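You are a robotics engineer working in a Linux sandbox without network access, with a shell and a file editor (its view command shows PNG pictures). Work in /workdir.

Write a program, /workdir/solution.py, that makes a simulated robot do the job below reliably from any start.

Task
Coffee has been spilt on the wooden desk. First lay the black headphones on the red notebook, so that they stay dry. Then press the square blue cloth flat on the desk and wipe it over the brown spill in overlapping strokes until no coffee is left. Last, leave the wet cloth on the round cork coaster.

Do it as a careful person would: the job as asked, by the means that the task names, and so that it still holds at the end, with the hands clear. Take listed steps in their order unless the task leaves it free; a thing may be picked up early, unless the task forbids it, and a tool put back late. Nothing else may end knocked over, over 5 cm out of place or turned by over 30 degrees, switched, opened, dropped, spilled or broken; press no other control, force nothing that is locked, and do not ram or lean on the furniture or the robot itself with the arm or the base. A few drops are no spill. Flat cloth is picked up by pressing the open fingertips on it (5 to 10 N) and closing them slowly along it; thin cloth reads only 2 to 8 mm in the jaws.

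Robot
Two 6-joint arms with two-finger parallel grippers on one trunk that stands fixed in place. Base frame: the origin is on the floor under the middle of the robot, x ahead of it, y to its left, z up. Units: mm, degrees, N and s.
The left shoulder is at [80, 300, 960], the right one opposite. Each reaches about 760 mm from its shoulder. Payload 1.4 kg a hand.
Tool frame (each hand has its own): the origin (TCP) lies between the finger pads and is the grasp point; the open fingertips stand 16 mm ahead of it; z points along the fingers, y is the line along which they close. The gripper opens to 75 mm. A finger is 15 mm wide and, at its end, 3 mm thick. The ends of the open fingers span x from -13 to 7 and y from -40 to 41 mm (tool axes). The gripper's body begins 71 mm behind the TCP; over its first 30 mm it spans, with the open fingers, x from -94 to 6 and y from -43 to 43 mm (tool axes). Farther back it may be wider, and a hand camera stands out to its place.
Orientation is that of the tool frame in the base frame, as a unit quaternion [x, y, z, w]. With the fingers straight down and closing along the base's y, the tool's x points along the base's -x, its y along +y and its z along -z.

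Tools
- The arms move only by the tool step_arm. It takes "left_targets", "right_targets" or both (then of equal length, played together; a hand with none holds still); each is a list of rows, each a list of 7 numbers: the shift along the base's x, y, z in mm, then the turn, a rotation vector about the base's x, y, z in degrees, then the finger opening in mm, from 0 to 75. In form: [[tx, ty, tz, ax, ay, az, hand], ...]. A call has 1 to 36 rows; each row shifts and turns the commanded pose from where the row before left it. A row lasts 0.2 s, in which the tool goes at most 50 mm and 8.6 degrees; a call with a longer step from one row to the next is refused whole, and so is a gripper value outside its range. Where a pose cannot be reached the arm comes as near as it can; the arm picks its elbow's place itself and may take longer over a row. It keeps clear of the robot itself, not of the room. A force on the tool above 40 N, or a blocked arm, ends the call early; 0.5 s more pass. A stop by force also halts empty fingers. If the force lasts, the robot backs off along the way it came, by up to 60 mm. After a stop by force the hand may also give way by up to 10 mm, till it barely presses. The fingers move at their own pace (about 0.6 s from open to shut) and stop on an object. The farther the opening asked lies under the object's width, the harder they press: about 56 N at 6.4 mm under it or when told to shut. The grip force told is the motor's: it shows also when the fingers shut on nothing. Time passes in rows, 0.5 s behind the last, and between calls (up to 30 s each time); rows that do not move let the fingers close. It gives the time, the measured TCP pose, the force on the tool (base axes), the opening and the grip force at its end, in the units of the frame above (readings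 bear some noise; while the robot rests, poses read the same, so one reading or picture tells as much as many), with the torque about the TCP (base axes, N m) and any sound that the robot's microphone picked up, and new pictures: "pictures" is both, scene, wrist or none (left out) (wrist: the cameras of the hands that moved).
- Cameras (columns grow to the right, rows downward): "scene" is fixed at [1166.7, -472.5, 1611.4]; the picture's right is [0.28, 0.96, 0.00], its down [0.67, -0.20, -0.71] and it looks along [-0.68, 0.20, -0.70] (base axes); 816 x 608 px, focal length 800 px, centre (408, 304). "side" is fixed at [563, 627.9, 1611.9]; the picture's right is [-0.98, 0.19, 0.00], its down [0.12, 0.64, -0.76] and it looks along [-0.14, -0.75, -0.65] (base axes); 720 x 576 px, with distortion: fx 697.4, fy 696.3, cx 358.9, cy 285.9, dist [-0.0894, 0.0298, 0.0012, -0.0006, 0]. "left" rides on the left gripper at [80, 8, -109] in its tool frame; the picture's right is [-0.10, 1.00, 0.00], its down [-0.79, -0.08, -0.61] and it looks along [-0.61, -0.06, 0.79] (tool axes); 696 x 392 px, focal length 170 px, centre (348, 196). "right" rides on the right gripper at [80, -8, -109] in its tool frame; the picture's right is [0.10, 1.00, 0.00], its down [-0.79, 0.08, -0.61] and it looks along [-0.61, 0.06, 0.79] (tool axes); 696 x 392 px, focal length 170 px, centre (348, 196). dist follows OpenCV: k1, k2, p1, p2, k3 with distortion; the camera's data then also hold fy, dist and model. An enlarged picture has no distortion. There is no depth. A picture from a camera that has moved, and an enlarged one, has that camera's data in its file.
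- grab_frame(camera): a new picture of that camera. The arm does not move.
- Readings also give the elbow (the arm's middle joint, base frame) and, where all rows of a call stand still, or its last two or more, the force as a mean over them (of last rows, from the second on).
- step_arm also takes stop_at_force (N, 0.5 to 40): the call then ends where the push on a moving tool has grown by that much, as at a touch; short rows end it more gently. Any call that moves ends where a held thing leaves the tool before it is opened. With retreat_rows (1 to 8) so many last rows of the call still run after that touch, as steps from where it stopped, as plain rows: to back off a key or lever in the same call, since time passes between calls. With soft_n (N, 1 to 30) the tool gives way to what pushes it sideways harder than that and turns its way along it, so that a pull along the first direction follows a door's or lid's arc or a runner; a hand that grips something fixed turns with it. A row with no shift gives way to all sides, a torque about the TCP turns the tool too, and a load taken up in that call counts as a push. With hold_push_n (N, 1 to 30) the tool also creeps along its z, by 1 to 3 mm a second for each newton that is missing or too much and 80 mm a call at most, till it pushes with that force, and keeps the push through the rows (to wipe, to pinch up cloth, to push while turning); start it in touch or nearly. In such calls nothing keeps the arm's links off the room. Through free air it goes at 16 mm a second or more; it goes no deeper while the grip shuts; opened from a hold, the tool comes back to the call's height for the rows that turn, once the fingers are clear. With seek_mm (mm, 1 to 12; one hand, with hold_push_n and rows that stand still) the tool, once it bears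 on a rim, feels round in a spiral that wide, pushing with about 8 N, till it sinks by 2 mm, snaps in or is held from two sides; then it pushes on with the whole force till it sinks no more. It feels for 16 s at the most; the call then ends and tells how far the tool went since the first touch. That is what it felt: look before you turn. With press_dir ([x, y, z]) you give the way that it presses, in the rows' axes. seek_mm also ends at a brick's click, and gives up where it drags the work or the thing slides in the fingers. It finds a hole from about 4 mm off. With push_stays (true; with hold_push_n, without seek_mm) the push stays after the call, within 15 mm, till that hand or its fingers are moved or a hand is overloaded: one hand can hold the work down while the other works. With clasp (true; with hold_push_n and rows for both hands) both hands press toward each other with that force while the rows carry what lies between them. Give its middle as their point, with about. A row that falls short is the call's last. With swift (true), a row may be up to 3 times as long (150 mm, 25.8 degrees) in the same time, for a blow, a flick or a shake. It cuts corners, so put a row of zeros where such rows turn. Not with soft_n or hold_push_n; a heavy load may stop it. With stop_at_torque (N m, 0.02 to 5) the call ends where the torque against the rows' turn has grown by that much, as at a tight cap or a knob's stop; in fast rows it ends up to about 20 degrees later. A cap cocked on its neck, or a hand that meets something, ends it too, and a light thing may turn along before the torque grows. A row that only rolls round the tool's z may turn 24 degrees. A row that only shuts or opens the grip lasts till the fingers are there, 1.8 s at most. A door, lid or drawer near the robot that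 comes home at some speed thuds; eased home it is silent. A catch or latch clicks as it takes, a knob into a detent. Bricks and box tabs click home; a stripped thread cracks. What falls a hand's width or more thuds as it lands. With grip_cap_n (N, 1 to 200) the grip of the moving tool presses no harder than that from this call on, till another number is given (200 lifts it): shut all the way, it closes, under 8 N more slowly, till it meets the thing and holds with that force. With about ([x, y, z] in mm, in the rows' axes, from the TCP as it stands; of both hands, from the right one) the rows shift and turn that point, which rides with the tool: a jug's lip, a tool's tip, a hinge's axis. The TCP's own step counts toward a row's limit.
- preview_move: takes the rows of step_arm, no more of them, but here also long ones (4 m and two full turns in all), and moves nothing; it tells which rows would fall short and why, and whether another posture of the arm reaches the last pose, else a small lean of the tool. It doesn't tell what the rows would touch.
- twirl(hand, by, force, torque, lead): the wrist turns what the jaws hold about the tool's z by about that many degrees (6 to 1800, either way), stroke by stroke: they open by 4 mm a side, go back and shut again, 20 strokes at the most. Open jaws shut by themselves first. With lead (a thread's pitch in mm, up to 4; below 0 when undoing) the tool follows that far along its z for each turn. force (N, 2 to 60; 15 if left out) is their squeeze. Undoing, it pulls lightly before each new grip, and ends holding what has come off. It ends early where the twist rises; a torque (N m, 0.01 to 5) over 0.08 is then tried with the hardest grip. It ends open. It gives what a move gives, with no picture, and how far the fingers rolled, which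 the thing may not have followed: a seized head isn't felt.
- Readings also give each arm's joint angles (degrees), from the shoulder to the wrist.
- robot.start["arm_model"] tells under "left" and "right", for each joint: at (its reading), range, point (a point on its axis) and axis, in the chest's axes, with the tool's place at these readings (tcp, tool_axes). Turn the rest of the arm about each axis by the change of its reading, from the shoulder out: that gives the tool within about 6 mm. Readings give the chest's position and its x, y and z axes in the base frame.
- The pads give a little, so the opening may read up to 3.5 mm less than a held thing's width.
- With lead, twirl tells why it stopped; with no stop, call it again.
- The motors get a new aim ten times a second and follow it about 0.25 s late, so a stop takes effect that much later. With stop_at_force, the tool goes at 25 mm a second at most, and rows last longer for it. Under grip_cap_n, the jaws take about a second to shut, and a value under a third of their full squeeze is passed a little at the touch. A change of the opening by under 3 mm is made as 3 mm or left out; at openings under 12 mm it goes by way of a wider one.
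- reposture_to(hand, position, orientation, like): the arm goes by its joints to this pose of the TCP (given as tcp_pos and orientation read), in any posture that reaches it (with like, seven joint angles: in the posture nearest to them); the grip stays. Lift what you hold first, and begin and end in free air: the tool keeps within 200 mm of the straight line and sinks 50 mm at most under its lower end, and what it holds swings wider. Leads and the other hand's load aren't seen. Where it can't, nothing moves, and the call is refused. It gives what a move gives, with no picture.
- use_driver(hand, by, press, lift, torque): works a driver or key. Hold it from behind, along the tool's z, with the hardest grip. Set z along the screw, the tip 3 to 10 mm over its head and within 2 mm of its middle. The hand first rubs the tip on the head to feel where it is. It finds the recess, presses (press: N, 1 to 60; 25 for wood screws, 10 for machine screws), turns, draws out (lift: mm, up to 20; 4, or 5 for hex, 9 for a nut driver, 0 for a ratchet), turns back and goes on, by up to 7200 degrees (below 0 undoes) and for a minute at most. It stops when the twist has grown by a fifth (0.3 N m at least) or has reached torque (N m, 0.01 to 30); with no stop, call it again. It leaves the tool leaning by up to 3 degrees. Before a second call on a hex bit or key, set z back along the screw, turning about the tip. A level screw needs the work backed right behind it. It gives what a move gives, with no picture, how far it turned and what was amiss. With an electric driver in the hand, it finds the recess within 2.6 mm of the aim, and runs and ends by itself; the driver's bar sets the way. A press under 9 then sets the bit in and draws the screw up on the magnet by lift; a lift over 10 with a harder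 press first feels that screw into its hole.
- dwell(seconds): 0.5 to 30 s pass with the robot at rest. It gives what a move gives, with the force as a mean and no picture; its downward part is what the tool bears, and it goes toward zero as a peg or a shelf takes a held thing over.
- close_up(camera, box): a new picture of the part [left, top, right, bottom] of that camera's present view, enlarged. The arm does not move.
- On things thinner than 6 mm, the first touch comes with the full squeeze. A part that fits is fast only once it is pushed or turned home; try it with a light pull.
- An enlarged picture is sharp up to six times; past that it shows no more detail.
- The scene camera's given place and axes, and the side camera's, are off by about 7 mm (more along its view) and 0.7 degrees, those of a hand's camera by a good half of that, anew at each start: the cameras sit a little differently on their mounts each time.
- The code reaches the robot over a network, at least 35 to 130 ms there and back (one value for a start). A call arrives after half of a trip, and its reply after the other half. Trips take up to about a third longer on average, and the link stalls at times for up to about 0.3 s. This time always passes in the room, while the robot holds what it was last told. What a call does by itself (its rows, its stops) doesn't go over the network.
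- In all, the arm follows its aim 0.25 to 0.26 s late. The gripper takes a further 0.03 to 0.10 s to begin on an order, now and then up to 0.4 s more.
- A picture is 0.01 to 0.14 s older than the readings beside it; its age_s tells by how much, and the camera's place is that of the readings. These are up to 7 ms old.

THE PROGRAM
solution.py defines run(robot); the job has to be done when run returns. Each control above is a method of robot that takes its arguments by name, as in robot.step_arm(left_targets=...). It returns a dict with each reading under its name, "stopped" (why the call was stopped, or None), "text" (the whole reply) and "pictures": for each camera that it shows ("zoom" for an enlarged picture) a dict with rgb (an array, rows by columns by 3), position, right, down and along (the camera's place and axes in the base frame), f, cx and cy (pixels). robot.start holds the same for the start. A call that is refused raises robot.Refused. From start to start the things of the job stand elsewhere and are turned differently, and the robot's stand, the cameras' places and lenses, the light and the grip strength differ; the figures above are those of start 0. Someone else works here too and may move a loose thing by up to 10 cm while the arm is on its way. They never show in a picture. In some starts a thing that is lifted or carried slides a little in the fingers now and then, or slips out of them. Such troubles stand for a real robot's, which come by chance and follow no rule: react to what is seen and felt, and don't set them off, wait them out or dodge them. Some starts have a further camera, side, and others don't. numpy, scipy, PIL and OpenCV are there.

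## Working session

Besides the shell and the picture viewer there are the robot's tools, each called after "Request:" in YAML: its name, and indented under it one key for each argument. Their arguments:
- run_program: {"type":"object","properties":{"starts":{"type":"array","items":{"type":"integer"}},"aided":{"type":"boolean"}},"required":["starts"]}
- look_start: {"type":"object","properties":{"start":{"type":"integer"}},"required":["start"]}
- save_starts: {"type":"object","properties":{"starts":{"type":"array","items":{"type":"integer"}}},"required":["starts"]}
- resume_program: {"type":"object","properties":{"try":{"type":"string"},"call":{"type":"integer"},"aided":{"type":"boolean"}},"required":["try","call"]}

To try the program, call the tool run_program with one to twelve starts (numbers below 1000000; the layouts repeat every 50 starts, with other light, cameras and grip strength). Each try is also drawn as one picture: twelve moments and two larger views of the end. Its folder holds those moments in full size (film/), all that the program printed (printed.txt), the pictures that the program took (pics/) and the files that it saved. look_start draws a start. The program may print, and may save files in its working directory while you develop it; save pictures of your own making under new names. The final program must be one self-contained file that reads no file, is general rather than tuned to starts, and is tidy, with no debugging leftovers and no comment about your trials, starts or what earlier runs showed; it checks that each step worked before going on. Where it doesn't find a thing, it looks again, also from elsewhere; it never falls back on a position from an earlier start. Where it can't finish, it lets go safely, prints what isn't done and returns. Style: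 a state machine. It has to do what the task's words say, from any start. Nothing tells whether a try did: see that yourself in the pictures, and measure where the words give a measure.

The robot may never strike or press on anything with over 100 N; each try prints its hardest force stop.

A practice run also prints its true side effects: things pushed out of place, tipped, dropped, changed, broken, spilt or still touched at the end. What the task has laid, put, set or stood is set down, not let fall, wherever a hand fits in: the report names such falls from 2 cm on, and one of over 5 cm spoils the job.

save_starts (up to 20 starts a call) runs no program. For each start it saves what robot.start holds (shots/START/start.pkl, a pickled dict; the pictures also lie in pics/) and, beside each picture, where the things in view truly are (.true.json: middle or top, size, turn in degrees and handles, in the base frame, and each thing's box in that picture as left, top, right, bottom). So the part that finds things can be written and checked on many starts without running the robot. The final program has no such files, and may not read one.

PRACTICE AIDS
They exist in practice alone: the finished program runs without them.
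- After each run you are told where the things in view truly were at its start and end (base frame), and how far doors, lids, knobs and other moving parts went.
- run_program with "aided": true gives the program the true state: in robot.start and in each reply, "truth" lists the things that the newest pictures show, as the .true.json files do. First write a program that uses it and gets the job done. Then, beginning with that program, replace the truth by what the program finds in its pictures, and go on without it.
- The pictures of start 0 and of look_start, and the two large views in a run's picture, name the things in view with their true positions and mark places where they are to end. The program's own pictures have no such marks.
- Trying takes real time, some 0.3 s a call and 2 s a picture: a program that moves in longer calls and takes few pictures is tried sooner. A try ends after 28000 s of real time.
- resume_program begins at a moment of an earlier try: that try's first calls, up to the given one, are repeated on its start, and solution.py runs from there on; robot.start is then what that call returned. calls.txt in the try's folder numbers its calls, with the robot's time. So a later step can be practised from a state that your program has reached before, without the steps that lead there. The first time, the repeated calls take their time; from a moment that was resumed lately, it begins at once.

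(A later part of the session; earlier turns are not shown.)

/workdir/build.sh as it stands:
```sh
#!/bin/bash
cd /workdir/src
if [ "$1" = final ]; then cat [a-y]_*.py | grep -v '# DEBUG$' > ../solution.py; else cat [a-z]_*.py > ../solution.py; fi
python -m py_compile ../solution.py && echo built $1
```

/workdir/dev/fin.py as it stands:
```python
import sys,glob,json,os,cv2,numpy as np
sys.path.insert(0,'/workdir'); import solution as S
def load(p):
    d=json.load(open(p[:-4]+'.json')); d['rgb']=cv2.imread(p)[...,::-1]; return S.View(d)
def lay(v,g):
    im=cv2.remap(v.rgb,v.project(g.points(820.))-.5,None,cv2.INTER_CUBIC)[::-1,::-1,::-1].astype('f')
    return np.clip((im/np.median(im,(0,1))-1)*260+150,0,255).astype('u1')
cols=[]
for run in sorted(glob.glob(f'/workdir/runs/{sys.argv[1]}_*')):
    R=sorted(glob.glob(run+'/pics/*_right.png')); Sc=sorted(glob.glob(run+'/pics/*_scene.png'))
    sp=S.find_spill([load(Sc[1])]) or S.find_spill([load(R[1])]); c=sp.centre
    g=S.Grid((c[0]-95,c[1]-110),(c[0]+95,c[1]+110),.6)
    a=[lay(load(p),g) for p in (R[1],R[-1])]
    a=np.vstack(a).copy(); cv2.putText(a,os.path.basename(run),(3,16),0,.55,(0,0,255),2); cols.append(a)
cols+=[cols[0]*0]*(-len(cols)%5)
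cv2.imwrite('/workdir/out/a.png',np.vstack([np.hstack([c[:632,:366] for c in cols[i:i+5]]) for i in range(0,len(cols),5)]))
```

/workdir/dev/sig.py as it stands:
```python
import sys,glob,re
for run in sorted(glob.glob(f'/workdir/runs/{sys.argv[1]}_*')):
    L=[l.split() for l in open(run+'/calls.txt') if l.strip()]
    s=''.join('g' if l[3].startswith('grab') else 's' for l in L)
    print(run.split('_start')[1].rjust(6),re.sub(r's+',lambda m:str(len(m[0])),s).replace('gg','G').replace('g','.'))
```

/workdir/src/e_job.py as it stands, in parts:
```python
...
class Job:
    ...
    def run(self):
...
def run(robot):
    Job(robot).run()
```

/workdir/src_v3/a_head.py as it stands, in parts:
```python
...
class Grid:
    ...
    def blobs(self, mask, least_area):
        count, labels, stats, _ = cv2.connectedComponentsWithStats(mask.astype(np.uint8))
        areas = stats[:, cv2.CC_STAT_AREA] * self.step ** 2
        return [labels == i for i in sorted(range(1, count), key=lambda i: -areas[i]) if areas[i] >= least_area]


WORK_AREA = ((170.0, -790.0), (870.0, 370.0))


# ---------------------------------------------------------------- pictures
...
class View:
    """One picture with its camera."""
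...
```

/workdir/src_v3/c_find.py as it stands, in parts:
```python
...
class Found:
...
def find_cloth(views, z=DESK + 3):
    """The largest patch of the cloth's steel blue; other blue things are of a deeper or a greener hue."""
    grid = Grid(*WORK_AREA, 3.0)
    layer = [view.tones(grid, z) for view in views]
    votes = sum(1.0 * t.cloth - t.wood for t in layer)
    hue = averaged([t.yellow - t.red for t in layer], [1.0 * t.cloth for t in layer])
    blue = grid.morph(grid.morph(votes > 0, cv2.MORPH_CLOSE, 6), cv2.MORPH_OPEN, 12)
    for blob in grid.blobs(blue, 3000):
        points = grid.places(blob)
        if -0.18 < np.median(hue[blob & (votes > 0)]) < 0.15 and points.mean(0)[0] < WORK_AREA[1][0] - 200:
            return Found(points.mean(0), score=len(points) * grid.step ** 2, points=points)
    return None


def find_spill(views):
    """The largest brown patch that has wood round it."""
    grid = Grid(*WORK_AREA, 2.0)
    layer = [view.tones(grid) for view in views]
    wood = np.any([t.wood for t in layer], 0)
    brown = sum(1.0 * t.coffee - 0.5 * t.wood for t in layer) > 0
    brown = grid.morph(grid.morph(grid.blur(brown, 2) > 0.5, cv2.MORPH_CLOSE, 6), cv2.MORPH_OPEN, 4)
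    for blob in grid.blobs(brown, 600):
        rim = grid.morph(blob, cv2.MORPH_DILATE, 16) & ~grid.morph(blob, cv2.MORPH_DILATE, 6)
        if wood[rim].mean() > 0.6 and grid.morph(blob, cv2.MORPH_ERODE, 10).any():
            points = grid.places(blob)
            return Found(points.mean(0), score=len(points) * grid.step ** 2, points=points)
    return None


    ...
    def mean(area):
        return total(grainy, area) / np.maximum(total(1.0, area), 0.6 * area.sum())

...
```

View /workdir/out/a.png

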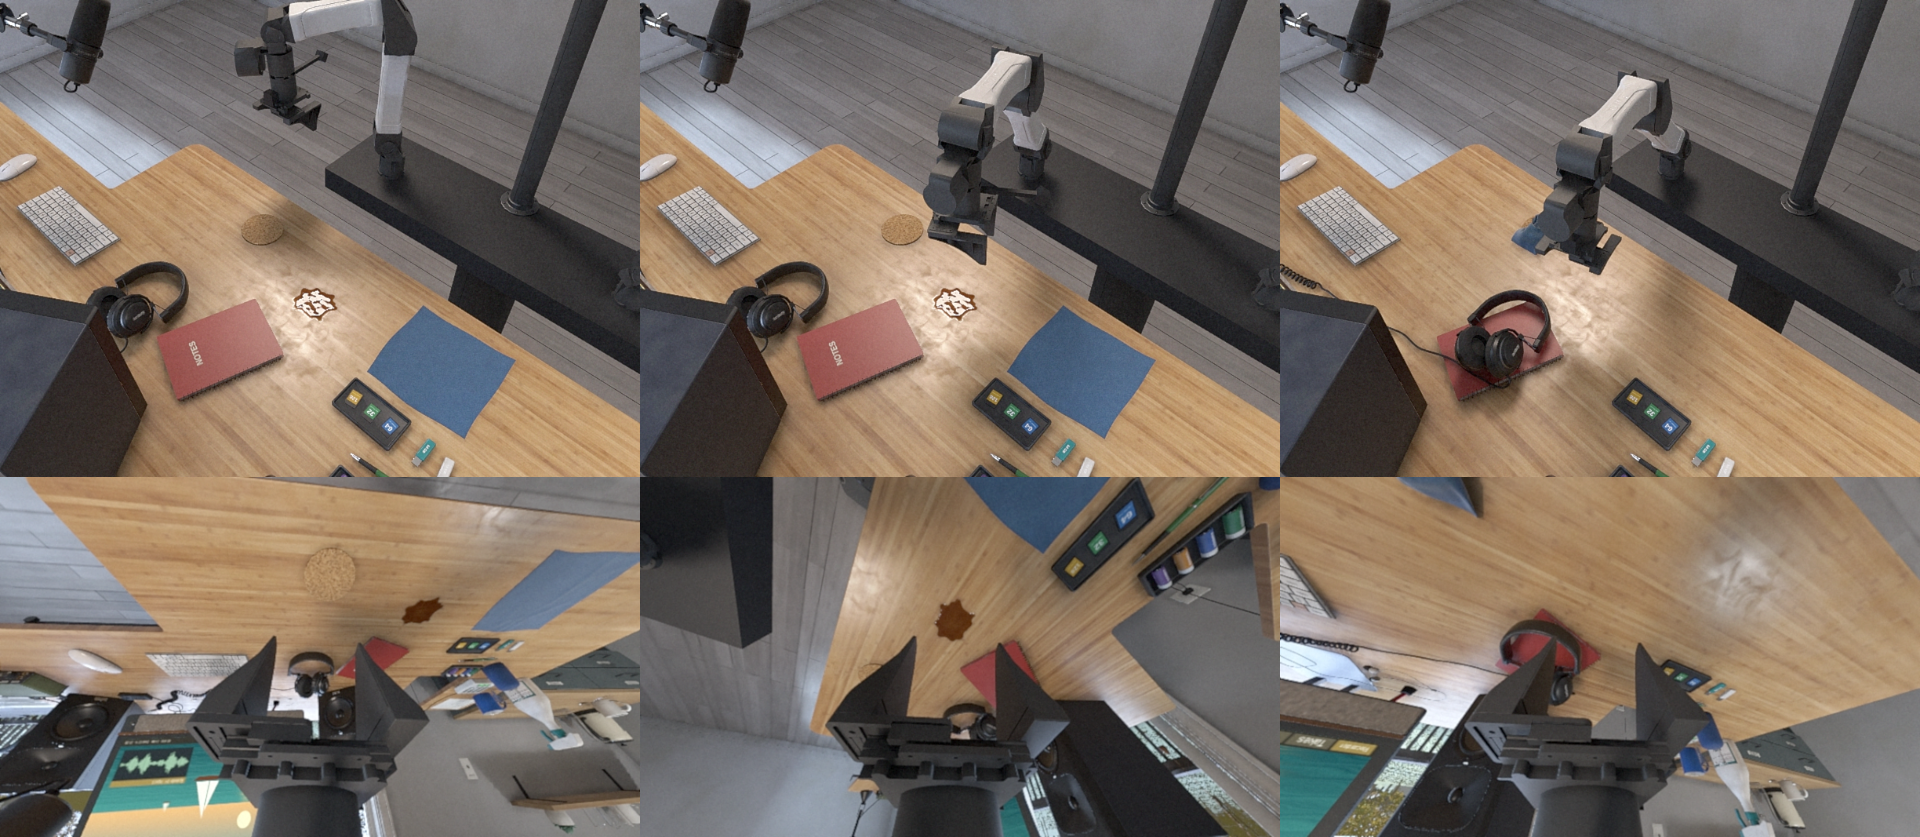

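```bash
cd /workdir; python - <<'E'
p='src/a_head.py'; s=open(p).read()
s=s.replace("WORK_AREA = ((170.0, -790.0), (870.0, 370.0))\n","WORK_AREA = ((170.0, -790.0), (870.0, 370.0))\nFARTHEST_PRESS = 670.0\n"); open(p,'w').write(s)
p='src/c_find.py'; s=open(p).read()
s=s.replace("points.mean(0)[0] < WORK_AREA[1][0] - 200:","points.mean(0)[0] < FARTHEST_PRESS:")
old='''    """The largest brown patch that has wood round it."""'''
assert old in s
s=s.replace(old,'''    """The largest brown patch within reach that has wood round it."""''')
old="    for blob in grid.blobs(brown, 600):\n"
assert old in s
s=s.replace(old,"    for blob in grid.blobs(brown & (grid.x < FARTHEST_PRESS), 600):\n")
open(p,'w').write(s)
E
./build.sh final; cat > dev/sp2.py <<'E'
import sys,glob,json,cv2,numpy as np
from multiprocessing import Pool
sys.path.insert(0,'/workdir'); import solution as S
def load(p):
    d=json.load(open(p[:-4]+'.json')); d['rgb']=cv2.imread(p)[...,::-1]; return S.View(d)
def one(run):
    cv2.setNumThreads(1)
    R=sorted(glob.glob(run+'/pics/*_right.png')); Sc=sorted(glob.glob(run+'/pics/*_scene.png'))
    if len(Sc)<4: return None
    a=S.find_spill([load(Sc[1])]); e=S.find_spill([load(Sc[-1])])
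    return run.split('/')[-1],a and (a.centre.round().tolist(),a.score),e and (e.centre.round().tolist(),e.score)
runs=sorted(glob.glob('/workdir/runs/01[2-9]_*')+glob.glob('/workdir/runs/02[0-69]_*')+glob.glob('/workdir/runs/030_*'))
with Pool(4) as P: X=[x for x in P.map(one,runs) if x]
print(len(X),'none',[x[0] for x in X if not x[1]])
A=np.array([x[1][0]+[x[1][1]] for x in X if x[1]]); print(A.min(0),A.max(0))
print('small',[(x[0],x[1]) for x in X if x[1] and x[1][1]<3300])
print('at end',[(x[0],x[2]) for x in X if x[2]])
E
python dev/sp2.py
```

```text
built final
115 none ['020_start103', '023_start3015', '030_start3348']
[ 356. -257. 3000.] [ 538.  -75. 5240.]
small [('013_start4', ([483.0, -141.0], 3240.0)), ('017_start4', ([483.0, -141.0], 3240.0)), ('021_start31', ([406.0, -201.0], 3252.0)), ('030_start2301', ([469.0, -155.0], 3000.0))]
at end [('012_start0', ([474.0, -175.0], 4784.0)), ('017_start22', ([424.0, -247.0], 4764.0)), ('017_start3', ([460.0, -120.0], 4412.0)), ('017_start4', ([482.0, -141.0], 3272.0))]
```

```bash
cd /workdir; awk 'length>120' solution.py; cp solution.py final_v6.py; sed -i 's/sp=S.find_spill(\[load(Sc\[1\])\]) or S.find_spill(\[load(R\[1\])\])/sp=S.find_spill([load(Sc[1])]) or S.find_spill([load(R[2])]) or S.find_spill([load(R[1])])/' dev/fin.py; echo "im=cv2.imread('/workdir/out/a.png'); cv2.imwrite('/workdir/out/a.png',cv2.resize(im,None,fx=.7,fy=.7,interpolation=cv2.INTER_AREA))" >> dev/fin.py
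```

```text
(no output)
```

Request:
run_program:
  starts: [4100,4202,4303,4406,4507,4608,4709,4811,4912,5013,5114,5215]

```text
start 4100: the program ran to its end; ended at 172 s after 96 calls; force stops 0; side effects: none; picture: runs/031_start4100/film.png
truly, at the start (base frame, mm): headphones middle [721.0, -445.0, 862.0], turned -90.0 degrees; notebook middle [651.0, -230.0, 826.0], turned 101.0 degrees; cleaning cloth middle [423.0, 98.0, 821.0], its own corners [[313.0, 198.0, 821.0], [326.0, -9.0, 821.0], [525.0, 2.0, 821.0], [512.0, 208.0, 822.0]], 100% lying open; coaster middle [505.0, -412.0, 823.0], turned -52.0 degrees; usb stick middle [585.0, 215.0, 824.0], turned -78.0 degrees; usb stick middle [581.0, 170.0, 824.0], turned -90.0 degrees; memory card middle [585.0, 100.0, 825.0], turned -96.0 degrees; memory card middle [585.0, 60.0, 825.0], turned -89.0 degrees; card tray middle [585.0, 60.0, 825.0], turned -90.0 degrees; pen middle [655.0, 150.0, 825.0], turned -83.0 degrees; spare windscreen middle [705.0, 260.0, 868.0], turned -90.0 degrees; memory card middle [585.0, 20.0, 825.0], turned -82.0 degrees
truly, at the end (base frame, mm): headphones middle [647.0, -215.0, 875.0], turned -101.0 degrees; notebook middle [651.0, -230.0, 826.0], turned 101.0 degrees; cleaning cloth middle [510.0, -402.0, 838.0], its own corners [[551.0, -408.0, 827.0], [444.0, -372.0, 821.0], [504.0, -418.0, 827.0], [562.0, -404.0, 822.0]], 26% lying open; coaster middle [505.0, -412.0, 823.0], turned -52.0 degrees
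truly, parts that move: microphone turns from 0 (shut) to 25 (open) degrees: 0 at the start, 0 to 0 on the way, 0 at the end; ctrl key slides from 0 (shut) to 2 (open) mm: -0 at the start, -0 to -0 on the way, -0 at the end; fn key slides from 0 (shut) to 2 (open) mm: -0 at the start, -0 to -0 on the way, -0 at the end; shift key slides from 0 (shut) to 2 (open) mm: -0 at the start, -0 to -0 on the way, -0 at the end; alt key slides from 0 (shut) to 2 (open) mm: -0 at the start, -0 to -0 on the way, -0 at the end; caps key slides from 0 (shut) to 2 (open) mm: -0 at the start, -0 to -0 on the way, -0 at the end; tab key slides from 0 (shut) to 2 (open) mm: -0 at the start, -0 to -0 on the way, -0 at the end; tick key slides from 0 (shut) to 2 (open) mm: -0 at the start, -0 to -0 on the way, -0 at the end
The job is done.

start 4202: the program ran to its end; ended at 174 s after 89 calls; force stops 0; side effects: none; picture: runs/031_start4202/film.png
truly, at the start (base frame, mm): headphones middle [721.0, -395.0, 862.0], turned -90.0 degrees; notebook middle [692.0, -148.0, 826.0], turned -86.0 degrees; cleaning cloth middle [423.0, 148.0, 821.0], its own corners [[313.0, 248.0, 821.0], [326.0, 41.0, 821.0], [525.0, 51.0, 821.0], [512.0, 258.0, 822.0]], 100% lying open; coaster middle [357.0, -327.0, 823.0], turned 179.0 degrees; usb stick middle [586.0, 265.0, 824.0], turned -78.0 degrees; usb stick middle [581.0, 220.0, 824.0], turned -90.0 degrees; memory card middle [585.0, 150.0, 825.0], turned -96.0 degrees; memory card middle [585.0, 110.0, 825.0], turned -89.0 degrees; card tray middle [585.0, 110.0, 825.0], turned -90.0 degrees; memory card middle [585.0, 70.0, 825.0], turned -82.0 degrees; pen middle [655.0, 200.0, 825.0], turned -83.0 degrees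; spare windscreen middle [705.0, 310.0, 868.0], turned -90.0 degrees
truly, at the end (base frame, mm): headphones middle [685.0, -152.0, 875.0], turned -65.0 degrees; notebook middle [692.0, -148.0, 826.0], turned -86.0 degrees; cleaning cloth middle [350.0, -326.0, 836.0], its own corners [[404.0, -237.0, 821.0], [303.0, -288.0, 821.0], [314.0, -344.0, 827.0], [369.0, -333.0, 827.0]], 33% lying open; coaster middle [357.0, -327.0, 823.0], turned 179.0 degrees
truly, parts that move: ctrl key slides from 0 (shut) to 2 (open) mm: -0 at the start, -0 to -0 on the way, -0 at the end; fn key slides from 0 (shut) to 2 (open) mm: -0 at the start, -0 to -0 on the way, -0 at the end; shift key slides from 0 (shut) to 2 (open) mm: -0 at the start, -0 to -0 on the way, -0 at the end; alt key slides from 0 (shut) to 2 (open) mm: -0 at the start, -0 to -0 on the way, -0 at the end; caps key slides from 0 (shut) to 2 (open) mm: -0 at the start, -0 to -0 on the way, -0 at the end; letter z key slides from 0 (shut) to 2 (open) mm: -0 at the start, -0 to -0 on the way, -0 at the end; letter x key slides from 0 (shut) to 2 (open) mm: -0 at the start, -0 to -0 on the way, -0 at the end; letter a key slides from 0 (shut) to 2 (open) mm: -0 at the start, -0 to -0 on the way, -0 at the end
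The job is done.

start 4303: the program ran to its end; ended at 215 s after 105 calls; force stops 0; side effects: none; picture: runs/031_start4303/film.png
truly, at the start (base frame, mm): headphones middle [721.0, -395.0, 862.0], turned -90.0 degrees; notebook middle [686.0, -125.0, 826.0], turned 85.0 degrees; cleaning cloth middle [423.0, 148.0, 821.0], its own corners [[313.0, 248.0, 821.0], [326.0, 41.0, 821.0], [525.0, 51.0, 821.0], [512.0, 258.0, 822.0]], 100% lying open; coaster middle [449.0, -310.0, 823.0], turned 99.0 degrees; usb stick middle [586.0, 265.0, 824.0], turned -78.0 degrees; usb stick middle [581.0, 220.0, 824.0], turned -90.0 degrees; memory card middle [585.0, 150.0, 825.0], turned -96.0 degrees; memory card middle [585.0, 110.0, 825.0], turned -89.0 degrees; card tray middle [585.0, 110.0, 825.0], turned -90.0 degrees; memory card middle [585.0, 70.0, 825.0], turned -82.0 degrees; pen middle [655.0, 200.0, 825.0], turned -83.0 degrees; foam windscreen middle [482.0, -735.0, 1249.0], turned -162.0 degrees; microphone middle [518.0, -736.0, 1200.0], turned to 0.0 degrees (shut 0.0, open 25.0); spare windscreen middle [705.0, 310.0, 868.0], turned -90.0 degrees
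truly, at the end (base frame, mm): headphones middle [695.0, -119.0, 875.0], turned -111.0 degrees; notebook middle [686.0, -125.0, 826.0], turned 85.0 degrees; cleaning cloth middle [452.0, -322.0, 840.0], its own corners [[485.0, -265.0, 826.0], [385.0, -318.0, 821.0], [408.0, -348.0, 821.0], [442.0, -326.0, 827.0]], 25% lying open; coaster middle [449.0, -310.0, 823.0], turned 100.0 degrees
truly, parts that move: microphone turns from 0 (shut) to 25 (open) degrees: 0 at the start, 0 to 0 on the way, 0 at the end; ctrl key slides from 0 (shut) to 2 (open) mm: -0 at the start, -0 to -0 on the way, -0 at the end; fn key slides from 0 (shut) to 2 (open) mm: -0 at the start, -0 to -0 on the way, -0 at the end; shift key slides from 0 (shut) to 2 (open) mm: -0 at the start, -0 to -0 on the way, -0 at the end; alt key slides from 0 (shut) to 2 (open) mm: -0 at the start, -0 to -0 on the way, -0 at the end; letter z key slides from 0 (shut) to 2 (open) mm: -0 at the start, -0 to -0 on the way, -0 at the end; caps key slides from 0 (shut) to 2 (open) mm: -0 at the start, -0 to -0 on the way, -0 at the end; letter x key slides from 0 (shut) to 2 (open) mm: -0 at the start, -0 to -0 on the way, -0 at the end
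The job is done.

start 4406: the program ran to its end; ended at 166 s after 87 calls; force stops 0; side effects: none; picture: runs/031_start4406/film.png
truly, at the start (base frame, mm): headphones middle [621.0, -495.0, 862.0], turned -90.0 degrees; notebook middle [616.0, -207.0, 826.0], turned -24.0 degrees; cleaning cloth middle [323.0, 48.0, 821.0], its own corners [[213.0, 148.0, 821.0], [226.0, -59.0, 821.0], [425.0, -48.0, 821.0], [412.0, 158.0, 822.0]], 100% lying open; coaster middle [317.0, -623.0, 823.0], turned -130.0 degrees; usb stick middle [485.0, 165.0, 824.0], turned -78.0 degrees; usb stick middle [481.0, 120.0, 824.0], turned -90.0 degrees; spare windscreen middle [605.0, 210.0, 868.0], turned -90.0 degrees; memory card middle [485.0, 50.0, 825.0], turned -96.0 degrees; pen middle [555.0, 100.0, 825.0], turned -83.0 degrees; memory card middle [485.0, 10.0, 825.0], turned -89.0 degrees; card tray middle [485.0, 10.0, 825.0], turned -90.0 degrees; rechargeable cell middle [625.0, 142.0, 831.0], turned -90.0 degrees; rechargeable cell middle [625.0, 112.0, 831.0], turned -90.0 degrees; memory card middle [485.0, -30.0, 825.0], turned -82.0 degrees; cell tray middle [625.0, 95.0, 827.0], turned -90.0 degrees; rechargeable cell middle [625.0, 82.0, 831.0], turned -90.0 degrees
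truly, at the end (base frame, mm): headphones middle [610.0, -207.0, 875.0], turned -81.0 degrees; notebook middle [616.0, -207.0, 826.0], turned -24.0 degrees; cleaning cloth middle [310.0, -607.0, 836.0], its own corners [[397.0, -630.0, 821.0], [278.0, -521.0, 821.0], [252.0, -627.0, 821.0], [347.0, -669.0, 827.0]], 29% lying open; coaster middle [317.0, -623.0, 823.0], turned -130.0 degrees
truly, parts that move: ctrl key slides from 0 (shut) to 2 (open) mm: -0 at the start, -0 to -0 on the way, -0 at the end; microphone turns from 0 (shut) to 25 (open) degrees: 0 at the start, 0 to 0 on the way, 0 at the end; fn key slides from 0 (shut) to 2 (open) mm: -0 at the start, -0 to -0 on the way, -0 at the end; shift key slides from 0 (shut) to 2 (open) mm: -0 at the start, -0 to -0 on the way, -0 at the end; caps key slides from 0 (shut) to 2 (open) mm: -0 at the start, -0 to -0 on the way, -0 at the end; alt key slides from 0 (shut) to 2 (open) mm: -0 at the start, -0 to -0 on the way, -0 at the end; tab key slides from 0 (shut) to 2 (open) mm: -0 at the start, -0 to -0 on the way, -0 at the end; letter z key slides from 0 (shut) to 2 (open) mm: -0 at the start, -0 to -0 on the way, -0 at the end
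The job is done.

start 4507: the program ran to its end; ended at 175 s after 88 calls; force stops 0; side effects: none; picture: runs/031_start4507/film.png
truly, at the start (base frame, mm): headphones middle [671.0, -445.0, 862.0], turned -90.0 degrees; notebook middle [640.0, -149.0, 826.0], turned 30.0 degrees; cleaning cloth middle [373.0, 98.0, 821.0], its own corners [[263.0, 198.0, 821.0], [276.0, -9.0, 821.0], [475.0, 1.0, 821.0], [462.0, 208.0, 822.0]], 100% lying open; coaster middle [459.0, -466.0, 823.0], turned -74.0 degrees; usb stick middle [536.0, 215.0, 824.0], turned -78.0 degrees; usb stick middle [531.0, 170.0, 824.0], turned -90.0 degrees; memory card middle [535.0, 100.0, 825.0], turned -96.0 degrees; spare windscreen middle [655.0, 260.0, 868.0], turned -90.0 degrees; memory card middle [535.0, 60.0, 825.0], turned -89.0 degrees; pen middle [605.0, 150.0, 825.0], turned -83.0 degrees; card tray middle [535.0, 60.0, 825.0], turned -90.0 degrees; memory card middle [535.0, 20.0, 825.0], turned -82.0 degrees; rechargeable cell middle [675.0, 192.0, 831.0], turned -90.0 degrees; rechargeable cell middle [675.0, 162.0, 831.0], turned -90.0 degrees; cell tray middle [675.0, 145.0, 827.0], turned -90.0 degrees; rechargeable cell middle [675.0, 132.0, 831.0], turned -90.0 degrees
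truly, at the end (base frame, mm): headphones middle [644.0, -144.0, 875.0], turned -121.0 degrees; notebook middle [640.0, -149.0, 826.0], turned 30.0 degrees; cleaning cloth middle [459.0, -454.0, 839.0], its own corners [[534.0, -411.0, 821.0], [402.0, -438.0, 822.0], [435.0, -486.0, 827.0], [511.0, -514.0, 822.0]], 30% lying open; coaster middle [459.0, -466.0, 823.0], turned -74.0 degrees
truly, parts that move: microphone turns from 0 (shut) to 25 (open) degrees: 0 at the start, 0 to 0 on the way, 0 at the end; ctrl key slides from 0 (shut) to 2 (open) mm: -0 at the start, -0 to -0 on the way, -0 at the end; fn key slides from 0 (shut) to 2 (open) mm: -0 at the start, -0 to -0 on the way, -0 at the end; shift key slides from 0 (shut) to 2 (open) mm: -0 at the start, -0 to -0 on the way, -0 at the end; alt key slides from 0 (shut) to 2 (open) mm: -0 at the start, -0 to -0 on the way, -0 at the end; caps key slides from 0 (shut) to 2 (open) mm: -0 at the start, -0 to -0 on the way, -0 at the end; letter z key slides from 0 (shut) to 2 (open) mm: -0 at the start, -0 to -0 on the way, -0 at the end; tab key slides from 0 (shut) to 2 (open) mm: -0 at the start, -0 to -0 on the way, -0 at the end
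The job is done.

start 4608: the program ran to its end; ended at 224 s after 134 calls; force stops 0; side effects: none; picture: runs/031_start4608/film.png
truly, at the start (base frame, mm): headphones middle [671.0, -495.0, 862.0], turned -90.0 degrees; notebook middle [609.0, -229.0, 826.0], turned 76.0 degrees; cleaning cloth middle [373.0, 48.0, 821.0], its own corners [[263.0, 148.0, 821.0], [276.0, -59.0, 821.0], [475.0, -48.0, 821.0], [462.0, 158.0, 822.0]], 100% lying open; coaster middle [284.0, -519.0, 823.0], turned -146.0 degrees; usb stick middle [535.0, 165.0, 824.0], turned -78.0 degrees; usb stick middle [531.0, 120.0, 824.0], turned -90.0 degrees; spare windscreen middle [655.0, 210.0, 868.0], turned -90.0 degrees; memory card middle [535.0, 50.0, 825.0], turned -96.0 degrees; pen middle [605.0, 100.0, 825.0], turned -83.0 degrees; memory card middle [535.0, 10.0, 825.0], turned -89.0 degrees; card tray middle [535.0, 10.0, 825.0], turned -90.0 degrees; rechargeable cell middle [675.0, 142.0, 831.0], turned -90.0 degrees; memory card middle [535.0, -30.0, 825.0], turned -82.0 degrees
truly, at the end (base frame, mm): headphones middle [605.0, -196.0, 875.0], turned -102.0 degrees; notebook middle [609.0, -229.0, 826.0], turned 76.0 degrees; cleaning cloth middle [279.0, -520.0, 836.0], its own corners [[330.0, -512.0, 827.0], [273.0, -486.0, 828.0], [240.0, -533.0, 827.0], [325.0, -581.0, 821.0]], 28% lying open; coaster middle [284.0, -519.0, 823.0], turned -146.0 degrees
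truly, parts that move: ctrl key slides from 0 (shut) to 2 (open) mm: -0 at the start, -0 to -0 on the way, -0 at the end; microphone turns from 0 (shut) to 25 (open) degrees: 0 at the start, 0 to 0 on the way, 0 at the end; fn key slides from 0 (shut) to 2 (open) mm: -0 at the start, -0 to -0 on the way, -0 at the end; shift key slides from 0 (shut) to 2 (open) mm: -0 at the start, -0 to -0 on the way, -0 at the end; caps key slides from 0 (shut) to 2 (open) mm: -0 at the start, -0 to -0 on the way, -0 at the end; alt key slides from 0 (shut) to 2 (open) mm: -0 at the start, -0 to -0 on the way, -0 at the end; letter z key slides from 0 (shut) to 2 (open) mm: -0 at the start, -0 to -0 on the way, -0 at the end; tab key slides from 0 (shut) to 2 (open) mm: -0 at the start, -0 to -0 on the way, -0 at the end
Giving up: the step 'grasp_headphones' keeps failing.
Not done: the headphones are not on the notebook.

start 4709: the program ran to its end; ended at 177 s after 96 calls; force stops 0; side effects: none; picture: runs/031_start4709/film.png
truly, at the start (base frame, mm): headphones middle [621.0, -395.0, 862.0], turned -90.0 degrees; notebook middle [620.0, -150.0, 826.0], turned 0.0 degrees; cleaning cloth middle [323.0, 148.0, 821.0], its own corners [[213.0, 248.0, 821.0], [226.0, 41.0, 821.0], [425.0, 52.0, 821.0], [412.0, 258.0, 822.0]], 100% lying open; coaster middle [380.0, -502.0, 823.0], turned -25.0 degrees; usb stick middle [485.0, 265.0, 824.0], turned -78.0 degrees; usb stick middle [481.0, 220.0, 824.0], turned -90.0 degrees; memory card middle [485.0, 150.0, 825.0], turned -96.0 degrees; memory card middle [485.0, 110.0, 825.0], turned -89.0 degrees; card tray middle [485.0, 110.0, 825.0], turned -90.0 degrees; pen middle [555.0, 200.0, 825.0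], turned -83.0 degrees; spare windscreen middle [605.0, 310.0, 868.0], turned -90.0 degrees; memory card middle [485.0, 70.0, 825.0], turned -82.0 degrees; rechargeable cell middle [625.0, 242.0, 831.0], turned -90.0 degrees; rechargeable cell middle [625.0, 212.0, 831.0], turned -90.0 degrees; ctrl key middle [554.0, -605.0, 826.0], slid to -0.0 (shut 0.0, open 2.0); cell tray middle [625.0, 195.0, 827.0], turned -90.0 degrees
truly, at the end (base frame, mm): headphones middle [624.0, -153.0, 875.0], turned -72.0 degrees; notebook middle [624.0, -150.0, 826.0], turned 0.0 degrees; cleaning cloth middle [380.0, -508.0, 837.0], its own corners [[413.0, -529.0, 829.0], [321.0, -471.0, 821.0], [362.0, -482.0, 827.0], [400.0, -539.0, 827.0]], 24% lying open; coaster middle [380.0, -502.0, 823.0], turned -25.0 degrees; microphone middle [418.0, -736.0, 1200.0], turned to 0.0 degrees (shut 0.0, open 25.0); foam windscreen middle [382.0, -735.0, 1249.0], turned -162.0 degrees; ctrl key middle [554.0, -605.0, 826.0], slid to -0.0 (shut 0.0, open 2.0); fn key middle [554.0, -626.0, 826.0], slid to -0.0 (shut 0.0, open 2.0); alt key middle [554.0, -648.0, 826.0], slid to -0.0 (shut 0.0, open 2.0); shift key middle [573.0, -614.0, 827.0], slid to -0.0 (shut 0.0, open 2.0); usb stick middle [485.0, 265.0, 824.0], turned -78.0 degrees; letter z key middle [573.0, -645.0, 827.0], slid to -0.0 (shut 0.0, open 2.0); caps key middle [591.0, -610.0, 828.0], slid to -0.0 (shut 0.0, open 2.0); letter x key middle [572.0, -664.0, 827.0], slid to -0.0 (shut 0.0, open 2.0); letter a key middle [591.0, -636.0, 828.0], slid to -0.0 (shut 0.0, open 2.0); letter c key middle [572.0, -683.0, 827.0], slid to -0.0 (shut 0.0, open 2.0)
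truly, parts that move: ctrl key slides from 0 (shut) to 2 (open) mm: -0 at the start, -0 to -0 on the way, -0 at the end; fn key slides from 0 (shut) to 2 (open) mm: -0 at the start, -0 to -0 on the way, -0 at the end; shift key slides from 0 (shut) to 2 (open) mm: -0 at the start, -0 to -0 on the way, -0 at the end; caps key slides from 0 (shut) to 2 (open) mm: -0 at the start, -0 to -0 on the way, -0 at the end; alt key slides from 0 (shut) to 2 (open) mm: -0 at the start, -0 to -0 on the way, -0 at the end; microphone turns from 0 (shut) to 25 (open) degrees: 0 at the start, 0 to 0 on the way, 0 at the end; letter z key slides from 0 (shut) to 2 (open) mm: -0 at the start, -0 to -0 on the way, -0 at the end; tab key slides from 0 (shut) to 2 (open) mm: -0 at the start, -0 to -0 on the way, -0 at the end
The job is done.

start 4811: the program ran to its end; ended at 171 s after 87 calls; force stops 0; side effects: none; picture: runs/031_start4811/film.png
truly, at the start (base frame, mm): headphones middle [621.0, -395.0, 862.0], turned -90.0 degrees; notebook middle [603.0, -136.0, 826.0], turned 169.0 degrees; cleaning cloth middle [323.0, 148.0, 821.0], its own corners [[213.0, 248.0, 821.0], [226.0, 41.0, 821.0], [425.0, 52.0, 821.0], [412.0, 258.0, 822.0]], 100% lying open; coaster middle [366.0, -458.0, 823.0], turned 5.0 degrees; usb stick middle [486.0, 265.0, 824.0], turned -78.0 degrees; usb stick middle [481.0, 220.0, 824.0], turned -90.0 degrees; memory card middle [485.0, 150.0, 825.0], turned -96.0 degrees; memory card middle [485.0, 110.0, 825.0], turned -89.0 degrees; card tray middle [485.0, 110.0, 825.0], turned -90.0 degrees; pen middle [555.0, 200.0, 825.0], turned -83.0 degrees; spare windscreen middle [605.0, 310.0, 868.0], turned -90.0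 degrees; memory card middle [485.0, 70.0, 825.0], turned -82.0 degrees; microphone middle [418.0, -736.0, 1200.0], turned to 0.0 degrees (shut 0.0, open 25.0); rechargeable cell middle [625.0, 242.0, 831.0], turned -90.0 degrees; foam windscreen middle [382.0, -735.0, 1249.0], turned -162.0 degrees; rechargeable cell middle [625.0, 212.0, 831.0], turned -90.0 degrees
truly, at the end (base frame, mm): headphones middle [587.0, -128.0, 875.0], turned -95.0 degrees; notebook middle [603.0, -136.0, 826.0], turned 169.0 degrees; cleaning cloth middle [368.0, -448.0, 839.0], its own corners [[401.0, -434.0, 827.0], [312.0, -406.0, 821.0], [325.0, -457.0, 827.0], [443.0, -442.0, 821.0]], 27% lying open; coaster middle [366.0, -458.0, 823.0], turned 5.0 degrees; microphone middle [418.0, -736.0, 1200.0], turned to 0.0 degrees (shut 0.0, open 25.0); foam windscreen middle [382.0, -735.0, 1249.0], turned -162.0 degrees; usb stick middle [486.0, 265.0, 824.0], turned -78.0 degrees; usb stick middle [481.0, 220.0, 824.0], turned -90.0 degrees; ctrl key middle [554.0, -605.0, 826.0], slid to -0.0 (shut 0.0, open 2.0); fn key middle [554.0, -626.0, 826.0], slid to -0.0 (shut 0.0, open 2.0); alt key middle [554.0, -648.0, 826.0], slid to -0.0 (shut 0.0, open 2.0); shift key middle [573.0, -615.0, 827.0], slid to -0.0 (shut 0.0, open 2.0)
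truly, parts that move: microphone turns from 0 (shut) to 25 (open) degrees: 0 at the start, 0 to 0 on the way, 0 at the end; ctrl key slides from 0 (shut) to 2 (open) mm: -0 at the start, -0 to -0 on the way, -0 at the end; fn key slides from 0 (shut) to 2 (open) mm: -0 at the start, -0 to -0 on the way, -0 at the end; alt key slides from 0 (shut) to 2 (open) mm: -0 at the start, -0 to -0 on the way, -0 at the end; shift key slides from 0 (shut) to 2 (open) mm: -0 at the start, -0 to -0 on the way, -0 at the end; letter z key slides from 0 (shut) to 2 (open) mm: -0 at the start, -0 to -0 on the way, -0 at the end; caps key slides from 0 (shut) to 2 (open) mm: -0 at the start, -0 to -0 on the way, -0 at the end; tab key slides from 0 (shut) to 2 (open) mm: -0 at the start, -0 to -0 on the way, -0 at the end
The job is done.

start 4912: the program ran to its end; ended at 171 s after 88 calls; force stops 0; side effects: none; picture: runs/031_start4912/film.png
truly, at the start (base frame, mm): headphones middle [721.0, -445.0, 862.0], turned -90.0 degrees; notebook middle [692.0, -162.0, 826.0], turned 24.0 degrees; cleaning cloth middle [423.0, 98.0, 821.0], its own corners [[313.0, 198.0, 821.0], [326.0, -9.0, 821.0], [525.0, 2.0, 821.0], [512.0, 208.0, 822.0]], 100% lying open; coaster middle [404.0, -499.0, 823.0], turned -173.0 degrees; usb stick middle [585.0, 215.0, 824.0], turned -78.0 degrees; usb stick middle [581.0, 170.0, 824.0], turned -90.0 degrees; memory card middle [585.0, 100.0, 825.0], turned -96.0 degrees; memory card middle [585.0, 60.0, 825.0], turned -89.0 degrees; card tray middle [585.0, 60.0, 825.0], turned -90.0 degrees; pen middle [655.0, 150.0, 825.0], turned -83.0 degrees; spare windscreen middle [705.0, 260.0, 868.0], turned -90.0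 degrees; memory card middle [585.0, 20.0, 825.0], turned -82.0 degrees
truly, at the end (base frame, mm): headphones middle [688.0, -155.0, 875.0], turned -71.0 degrees; notebook middle [692.0, -162.0, 826.0], turned 24.0 degrees; cleaning cloth middle [403.0, -501.0, 835.0], its own corners [[486.0, -476.0, 821.0], [369.0, -435.0, 821.0], [374.0, -479.0, 827.0], [429.0, -559.0, 825.0]], 33% lying open; coaster middle [404.0, -499.0, 823.0], turned -173.0 degrees
truly, parts that move: ctrl key slides from 0 (shut) to 2 (open) mm: -0 at the start, -0 to -0 on the way, -0 at the end; fn key slides from 0 (shut) to 2 (open) mm: -0 at the start, -0 to -0 on the way, -0 at the end; shift key slides from 0 (shut) to 2 (open) mm: -0 at the start, -0 to -0 on the way, -0 at the end; alt key slides from 0 (shut) to 2 (open) mm: -0 at the start, -0 to -0 on the way, -0 at the end; caps key slides from 0 (shut) to 2 (open) mm: -0 at the start, -0 to -0 on the way, -0 at the end; microphone turns from 0 (shut) to 25 (open) degrees: 0 at the start, 0 to 0 on the way, 0 at the end; tab key slides from 0 (shut) to 2 (open) mm: -0 at the start, -0 to -0 on the way, -0 at the end; tick key slides from 0 (shut) to 2 (open) mm: -0 at the start, -0 to -0 on the way, -0 at the end
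The job is done.

start 5013: the program ran to its end; ended at 200 s after 105 calls; force stops 0; side effects: none; picture: runs/031_start5013/film.png
truly, at the start (base frame, mm): headphones middle [671.0, -395.0, 862.0], turned -90.0 degrees; notebook middle [662.0, -114.0, 826.0], turned -81.0 degrees; cleaning cloth middle [373.0, 148.0, 821.0], its own corners [[263.0, 248.0, 821.0], [276.0, 41.0, 821.0], [475.0, 51.0, 821.0], [462.0, 258.0, 822.0]], 100% lying open; coaster middle [302.0, -407.0, 823.0], turned -72.0 degrees; memory card middle [535.0, 70.0, 825.0], turned -82.0 degrees; memory card middle [535.0, 110.0, 825.0], turned -89.0 degrees; card tray middle [535.0, 110.0, 825.0], turned -90.0 degrees; memory card middle [535.0, 150.0, 825.0], turned -96.0 degrees; usb stick middle [531.0, 220.0, 824.0], turned -90.0 degrees; usb stick middle [536.0, 265.0, 824.0], turned -78.0 degrees; pen middle [605.0, 200.0, 825.0], turned -83.0 degrees
truly, at the end (base frame, mm): headphones middle [651.0, -121.0, 875.0], turned -107.0 degrees; notebook middle [662.0, -114.0, 826.0], turned -81.0 degrees; cleaning cloth middle [306.0, -400.0, 835.0], its own corners [[363.0, -434.0, 823.0], [313.0, -379.0, 832.0], [255.0, -390.0, 829.0], [313.0, -431.0, 827.0]], 28% lying open; coaster middle [302.0, -407.0, 823.0], turned -72.0 degrees; microphone middle [468.0, -736.0, 1200.0], turned to 0.0 degrees (shut 0.0, open 25.0); foam windscreen middle [432.0, -735.0, 1249.0], turned -162.0 degrees
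truly, parts that move: microphone turns from 0 (shut) to 25 (open) degrees: 0 at the start, 0 to 0 on the way, 0 at the end; ctrl key slides from 0 (shut) to 2 (open) mm: -0 at the start, -0 to -0 on the way, -0 at the end; fn key slides from 0 (shut) to 2 (open) mm: -0 at the start, -0 to -0 on the way, -0 at the end; shift key slides from 0 (shut) to 2 (open) mm: -0 at the start, -0 to -0 on the way, -0 at the end; alt key slides from 0 (shut) to 2 (open) mm: -0 at the start, -0 to -0 on the way, -0 at the end; caps key slides from 0 (shut) to 2 (open) mm: -0 at the start, -0 to -0 on the way, -0 at the end; letter z key slides from 0 (shut) to 2 (open) mm: -0 at the start, -0 to -0 on the way, -0 at the end; letter a key slides from 0 (shut) to 2 (open) mm: -0 at the start, -0 to -0 on the way, -0 at the end
The job is done.

start 5114: the program ran to its end; ended at 190 s after 99 calls; force stops 0; side effects: none; picture: runs/031_start5114/film.png
truly, at the start (base frame, mm): headphones middle [671.0, -395.0, 862.0], turned -90.0 degrees; notebook middle [645.0, -109.0, 826.0], turned -89.0 degrees; cleaning cloth middle [373.0, 148.0, 821.0], its own corners [[263.0, 248.0, 821.0], [276.0, 41.0, 821.0], [475.0, 51.0, 821.0], [462.0, 258.0, 822.0]], 100% lying open; coaster middle [299.0, -512.0, 823.0], turned -110.0 degrees; usb stick middle [536.0, 265.0, 824.0], turned -78.0 degrees; usb stick middle [531.0, 220.0, 824.0], turned -90.0 degrees; memory card middle [535.0, 150.0, 825.0], turned -96.0 degrees; memory card middle [535.0, 110.0, 825.0], turned -89.0 degrees; card tray middle [535.0, 110.0, 825.0], turned -90.0 degrees; pen middle [605.0, 200.0, 825.0], turned -83.0 degrees; spare windscreen middle [655.0, 310.0, 868.0], turned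 -90.0 degrees; memory card middle [535.0, 70.0, 825.0], turned -82.0 degrees; rechargeable cell middle [675.0, 242.0, 831.0], turned -90.0 degrees; rechargeable cell middle [675.0, 212.0, 831.0], turned -90.0 degrees; cell tray middle [675.0, 195.0, 827.0], turned -90.0 degrees; rechargeable cell middle [675.0, 182.0, 831.0], turned -90.0 degrees
truly, at the end (base frame, mm): headphones middle [637.0, -116.0, 875.0], turned -77.0 degrees; notebook middle [645.0, -109.0, 826.0], turned -89.0 degrees; cleaning cloth middle [301.0, -515.0, 839.0], its own corners [[280.0, -443.0, 826.0], [234.0, -482.0, 821.0], [282.0, -489.0, 827.0], [307.0, -560.0, 828.0]], 28% lying open; coaster middle [299.0, -512.0, 823.0], turned -110.0 degrees; microphone middle [468.0, -736.0, 1200.0], turned to 0.0 degrees (shut 0.0, open 25.0); foam windscreen middle [432.0, -735.0, 1249.0], turned -162.0 degrees; usb stick middle [536.0, 265.0, 824.0], turned -78.0 degrees
truly, parts that move: ctrl key slides from 0 (shut) to 2 (open) mm: -0 at the start, -0 to -0 on the way, -0 at the end; microphone turns from 0 (shut) to 25 (open) degrees: 0 at the start, 0 to 0 on the way, 0 at the end; fn key slides from 0 (shut) to 2 (open) mm: -0 at the start, -0 to -0 on the way, -0 at the end; shift key slides from 0 (shut) to 2 (open) mm: -0 at the start, -0 to -0 on the way, -0 at the end; alt key slides from 0 (shut) to 2 (open) mm: -0 at the start, -0 to -0 on the way, -0 at the end; caps key slides from 0 (shut) to 2 (open) mm: -0 at the start, -0 to -0 on the way, -0 at the end; letter z key slides from 0 (shut) to 2 (open) mm: -0 at the start, -0 to -0 on the way, -0 at the end; letter a key slides from 0 (shut) to 2 (open) mm: -0 at the start, -0 to -0 on the way, -0 at the end
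The job is done.

start 5215: the program ran to its end; ended at 163 s after 88 calls; force stops 0; side effects: none; picture: runs/031_start5215/film.png
truly, at the start (base frame, mm): headphones middle [671.0, -445.0, 862.0], turned -90.0 degrees; notebook middle [623.0, -190.0, 826.0], turned -101.0 degrees; cleaning cloth middle [373.0, 98.0, 821.0], its own corners [[263.0, 198.0, 821.0], [276.0, -9.0, 821.0], [475.0, 1.0, 821.0], [462.0, 208.0, 822.0]], 100% lying open; coaster middle [285.0, -435.0, 823.0], turned 134.0 degrees; usb stick middle [536.0, 215.0, 824.0], turned -78.0 degrees; usb stick middle [531.0, 170.0, 824.0], turned -90.0 degrees; memory card middle [535.0, 100.0, 825.0], turned -96.0 degrees; spare windscreen middle [655.0, 260.0, 868.0], turned -90.0 degrees; memory card middle [535.0, 60.0, 825.0], turned -89.0 degrees; card tray middle [535.0, 60.0, 825.0], turned -90.0 degrees; pen middle [605.0, 150.0, 825.0], turned -83.0 degrees; memory card middle [535.0, 20.0, 825.0], turned -82.0 degrees; rechargeable cell middle [675.0, 192.0, 831.0], turned -90.0 degrees; rechargeable cell middle [675.0, 162.0, 831.0], turned -90.0 degrees; cell tray middle [675.0, 145.0, 827.0], turned -90.0 degrees; rechargeable cell middle [675.0, 132.0, 831.0], turned -90.0 degrees
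truly, at the end (base frame, mm): headphones middle [620.0, -178.0, 875.0], turned -107.0 degrees; notebook middle [623.0, -190.0, 826.0], turned -101.0 degrees; cleaning cloth middle [274.0, -433.0, 836.0], its own corners [[359.0, -464.0, 821.0], [245.0, -367.0, 821.0], [254.0, -467.0, 829.0], [267.0, -460.0, 827.0]], 29% lying open; coaster middle [285.0, -435.0, 823.0], turned 134.0 degrees
truly, parts that move: microphone turns from 0 (shut) to 25 (open) degrees: 0 at the start, 0 to 0 on the way, 0 at the end; ctrl key slides from 0 (shut) to 2 (open) mm: -0 at the start, -0 to -0 on the way, -0 at the end; fn key slides from 0 (shut) to 2 (open) mm: -0 at the start, -0 to -0 on the way, -0 at the end; shift key slides from 0 (shut) to 2 (open) mm: -0 at the start, -0 to -0 on the way, -0 at the end; alt key slides from 0 (shut) to 2 (open) mm: -0 at the start, -0 to -0 on the way, -0 at the end; caps key slides from 0 (shut) to 2 (open) mm: -0 at the start, -0 to -0 on the way, -0 at the end; letter z key slides from 0 (shut) to 2 (open) mm: -0 at the start, -0 to -0 on the way, -0 at the end; tab key slides from 0 (shut) to 2 (open) mm: -0 at the start, -0 to -0 on the way, -0 at the end
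The job is done.
```

```bash
cd /workdir; python dev/sig.py 031; ls runs/031_start4608/pics | grep png | tr '\n' ' '
```

```text
  4100 3.1.1G3.1.8G8G1G2.5.14G2G1.6G1G10G1G1
  4202 3.1.1G2.1.6G8G1G2.4.14G1G1.6G1G8G1G1
  4303 3.1.2.1.6G8G2G1.9G1.7.14G1G1.6G1G11G1G1
  4406 3.1.1.1.7G9G1G1.4.14G1G1.6G1G9G1G1
  4507 3.1.2.2.7G8G2G1.4.14G1G1.6G1G8G1G1
  4608 3.1.1.1.8G8G1G1.4.14G1G1.6G1G8G1G2GG.2G1GG.1G1GG.1G1GG.1G1GG.1G2
  4709 3.1.1.2.6G2G9G1G1.7.14G1G1.7G1G10G1G1
  4811 3.1.1.1.7G8G1G1.6.14G1G1.6G1G8G1G1
  4912 3.1.1.1.6G8G1G2.4.16G2G1.6G1G8G1G1
  5013 3.1.2.1.10G1.2.8G8G2G1.5.14G1G1.5G1G8G1G1
  5114 3.1.1.1.6G1.1.7G8G1G2.5.14G1G1.6G1G8G1G1
  5215 3.1.1G2.1.6G8G1G1.4.14G1G1.6G1G8G1G1
000_left.png 000_right.png 000_scene.png 000_side.png 004_scene.png 006_right.png 009_right.png 011_right.png 023_right.png 024_scene.png 035_right.png 036_scene.png 038_right.png 039_scene.png 041_right.png 048_right.png 070_right.png 071_scene.png 073_right.png 074_scene.png 076_right.png 085_right.png 086_scene.png 088_right.png 089_scene.png 100_right.png 101_scene.png 103_right.png 104_scene.png 107_right.png 108_right.png 109_scene.png 110_right.png 111_scene.png 114_right.png 115_scene.png 117_right.png 118_right.png 119_scene.png 120_right.png 121_scene.png 123_right.png 124_scene.png 126_right.png 127_right.png 128_scene.png 129_right.png 130_scene.png 132_right.png 133_scene.png 135_right.png 136_right.png 137_scene.png 138_right.png 139_scene.png 141_right.png 142_scene.png 144_right.png 145_right.png 146_scene.png 147_right.png 148_scene.png 150_right.png 151_scene.png 
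```

View /workdir/runs/031_start4608/film.png

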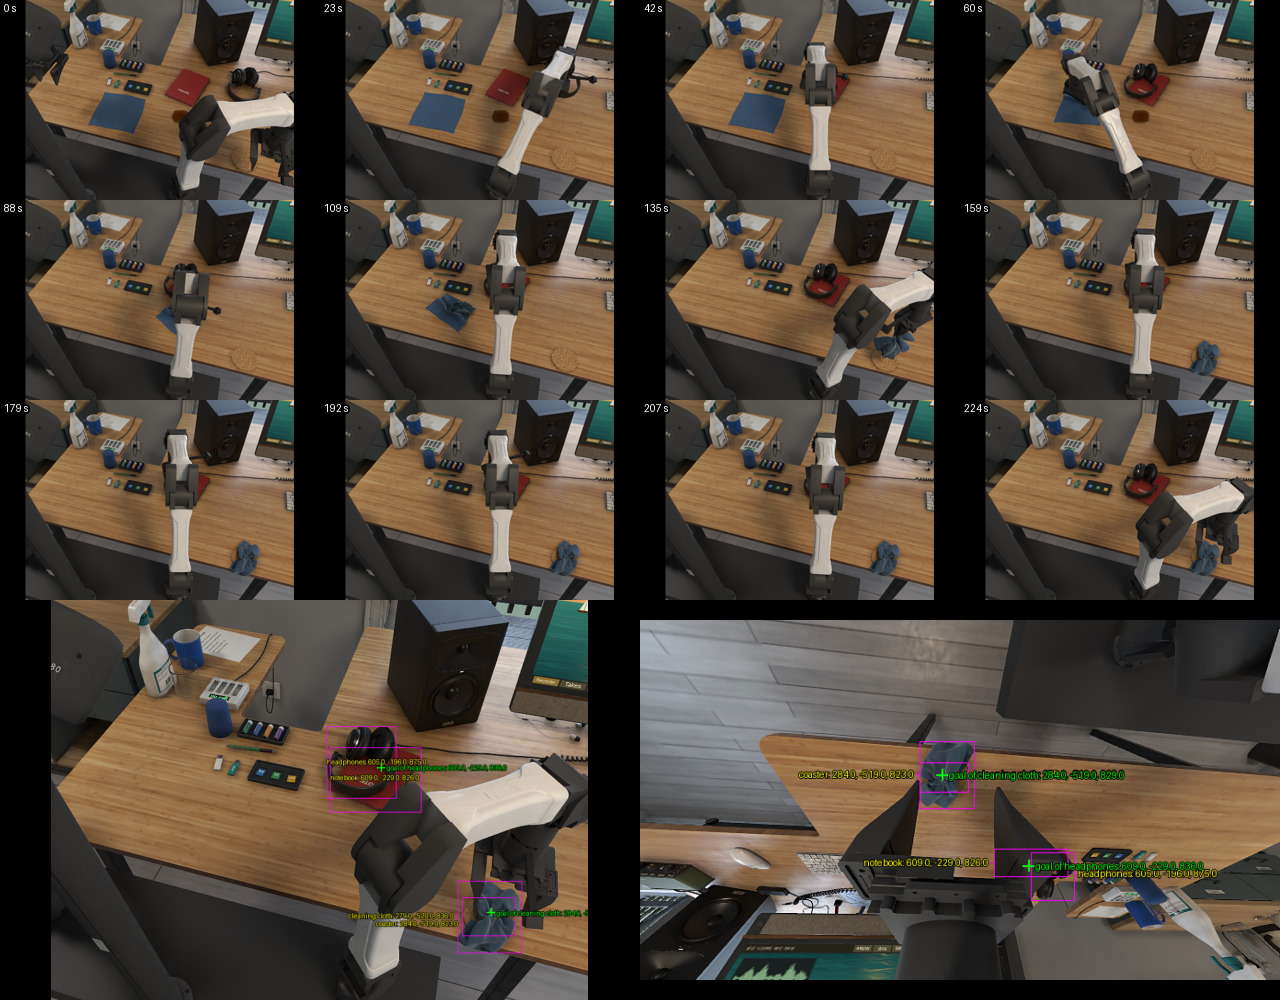

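```bash
cd /workdir; ./build.sh
```

```text
built
```

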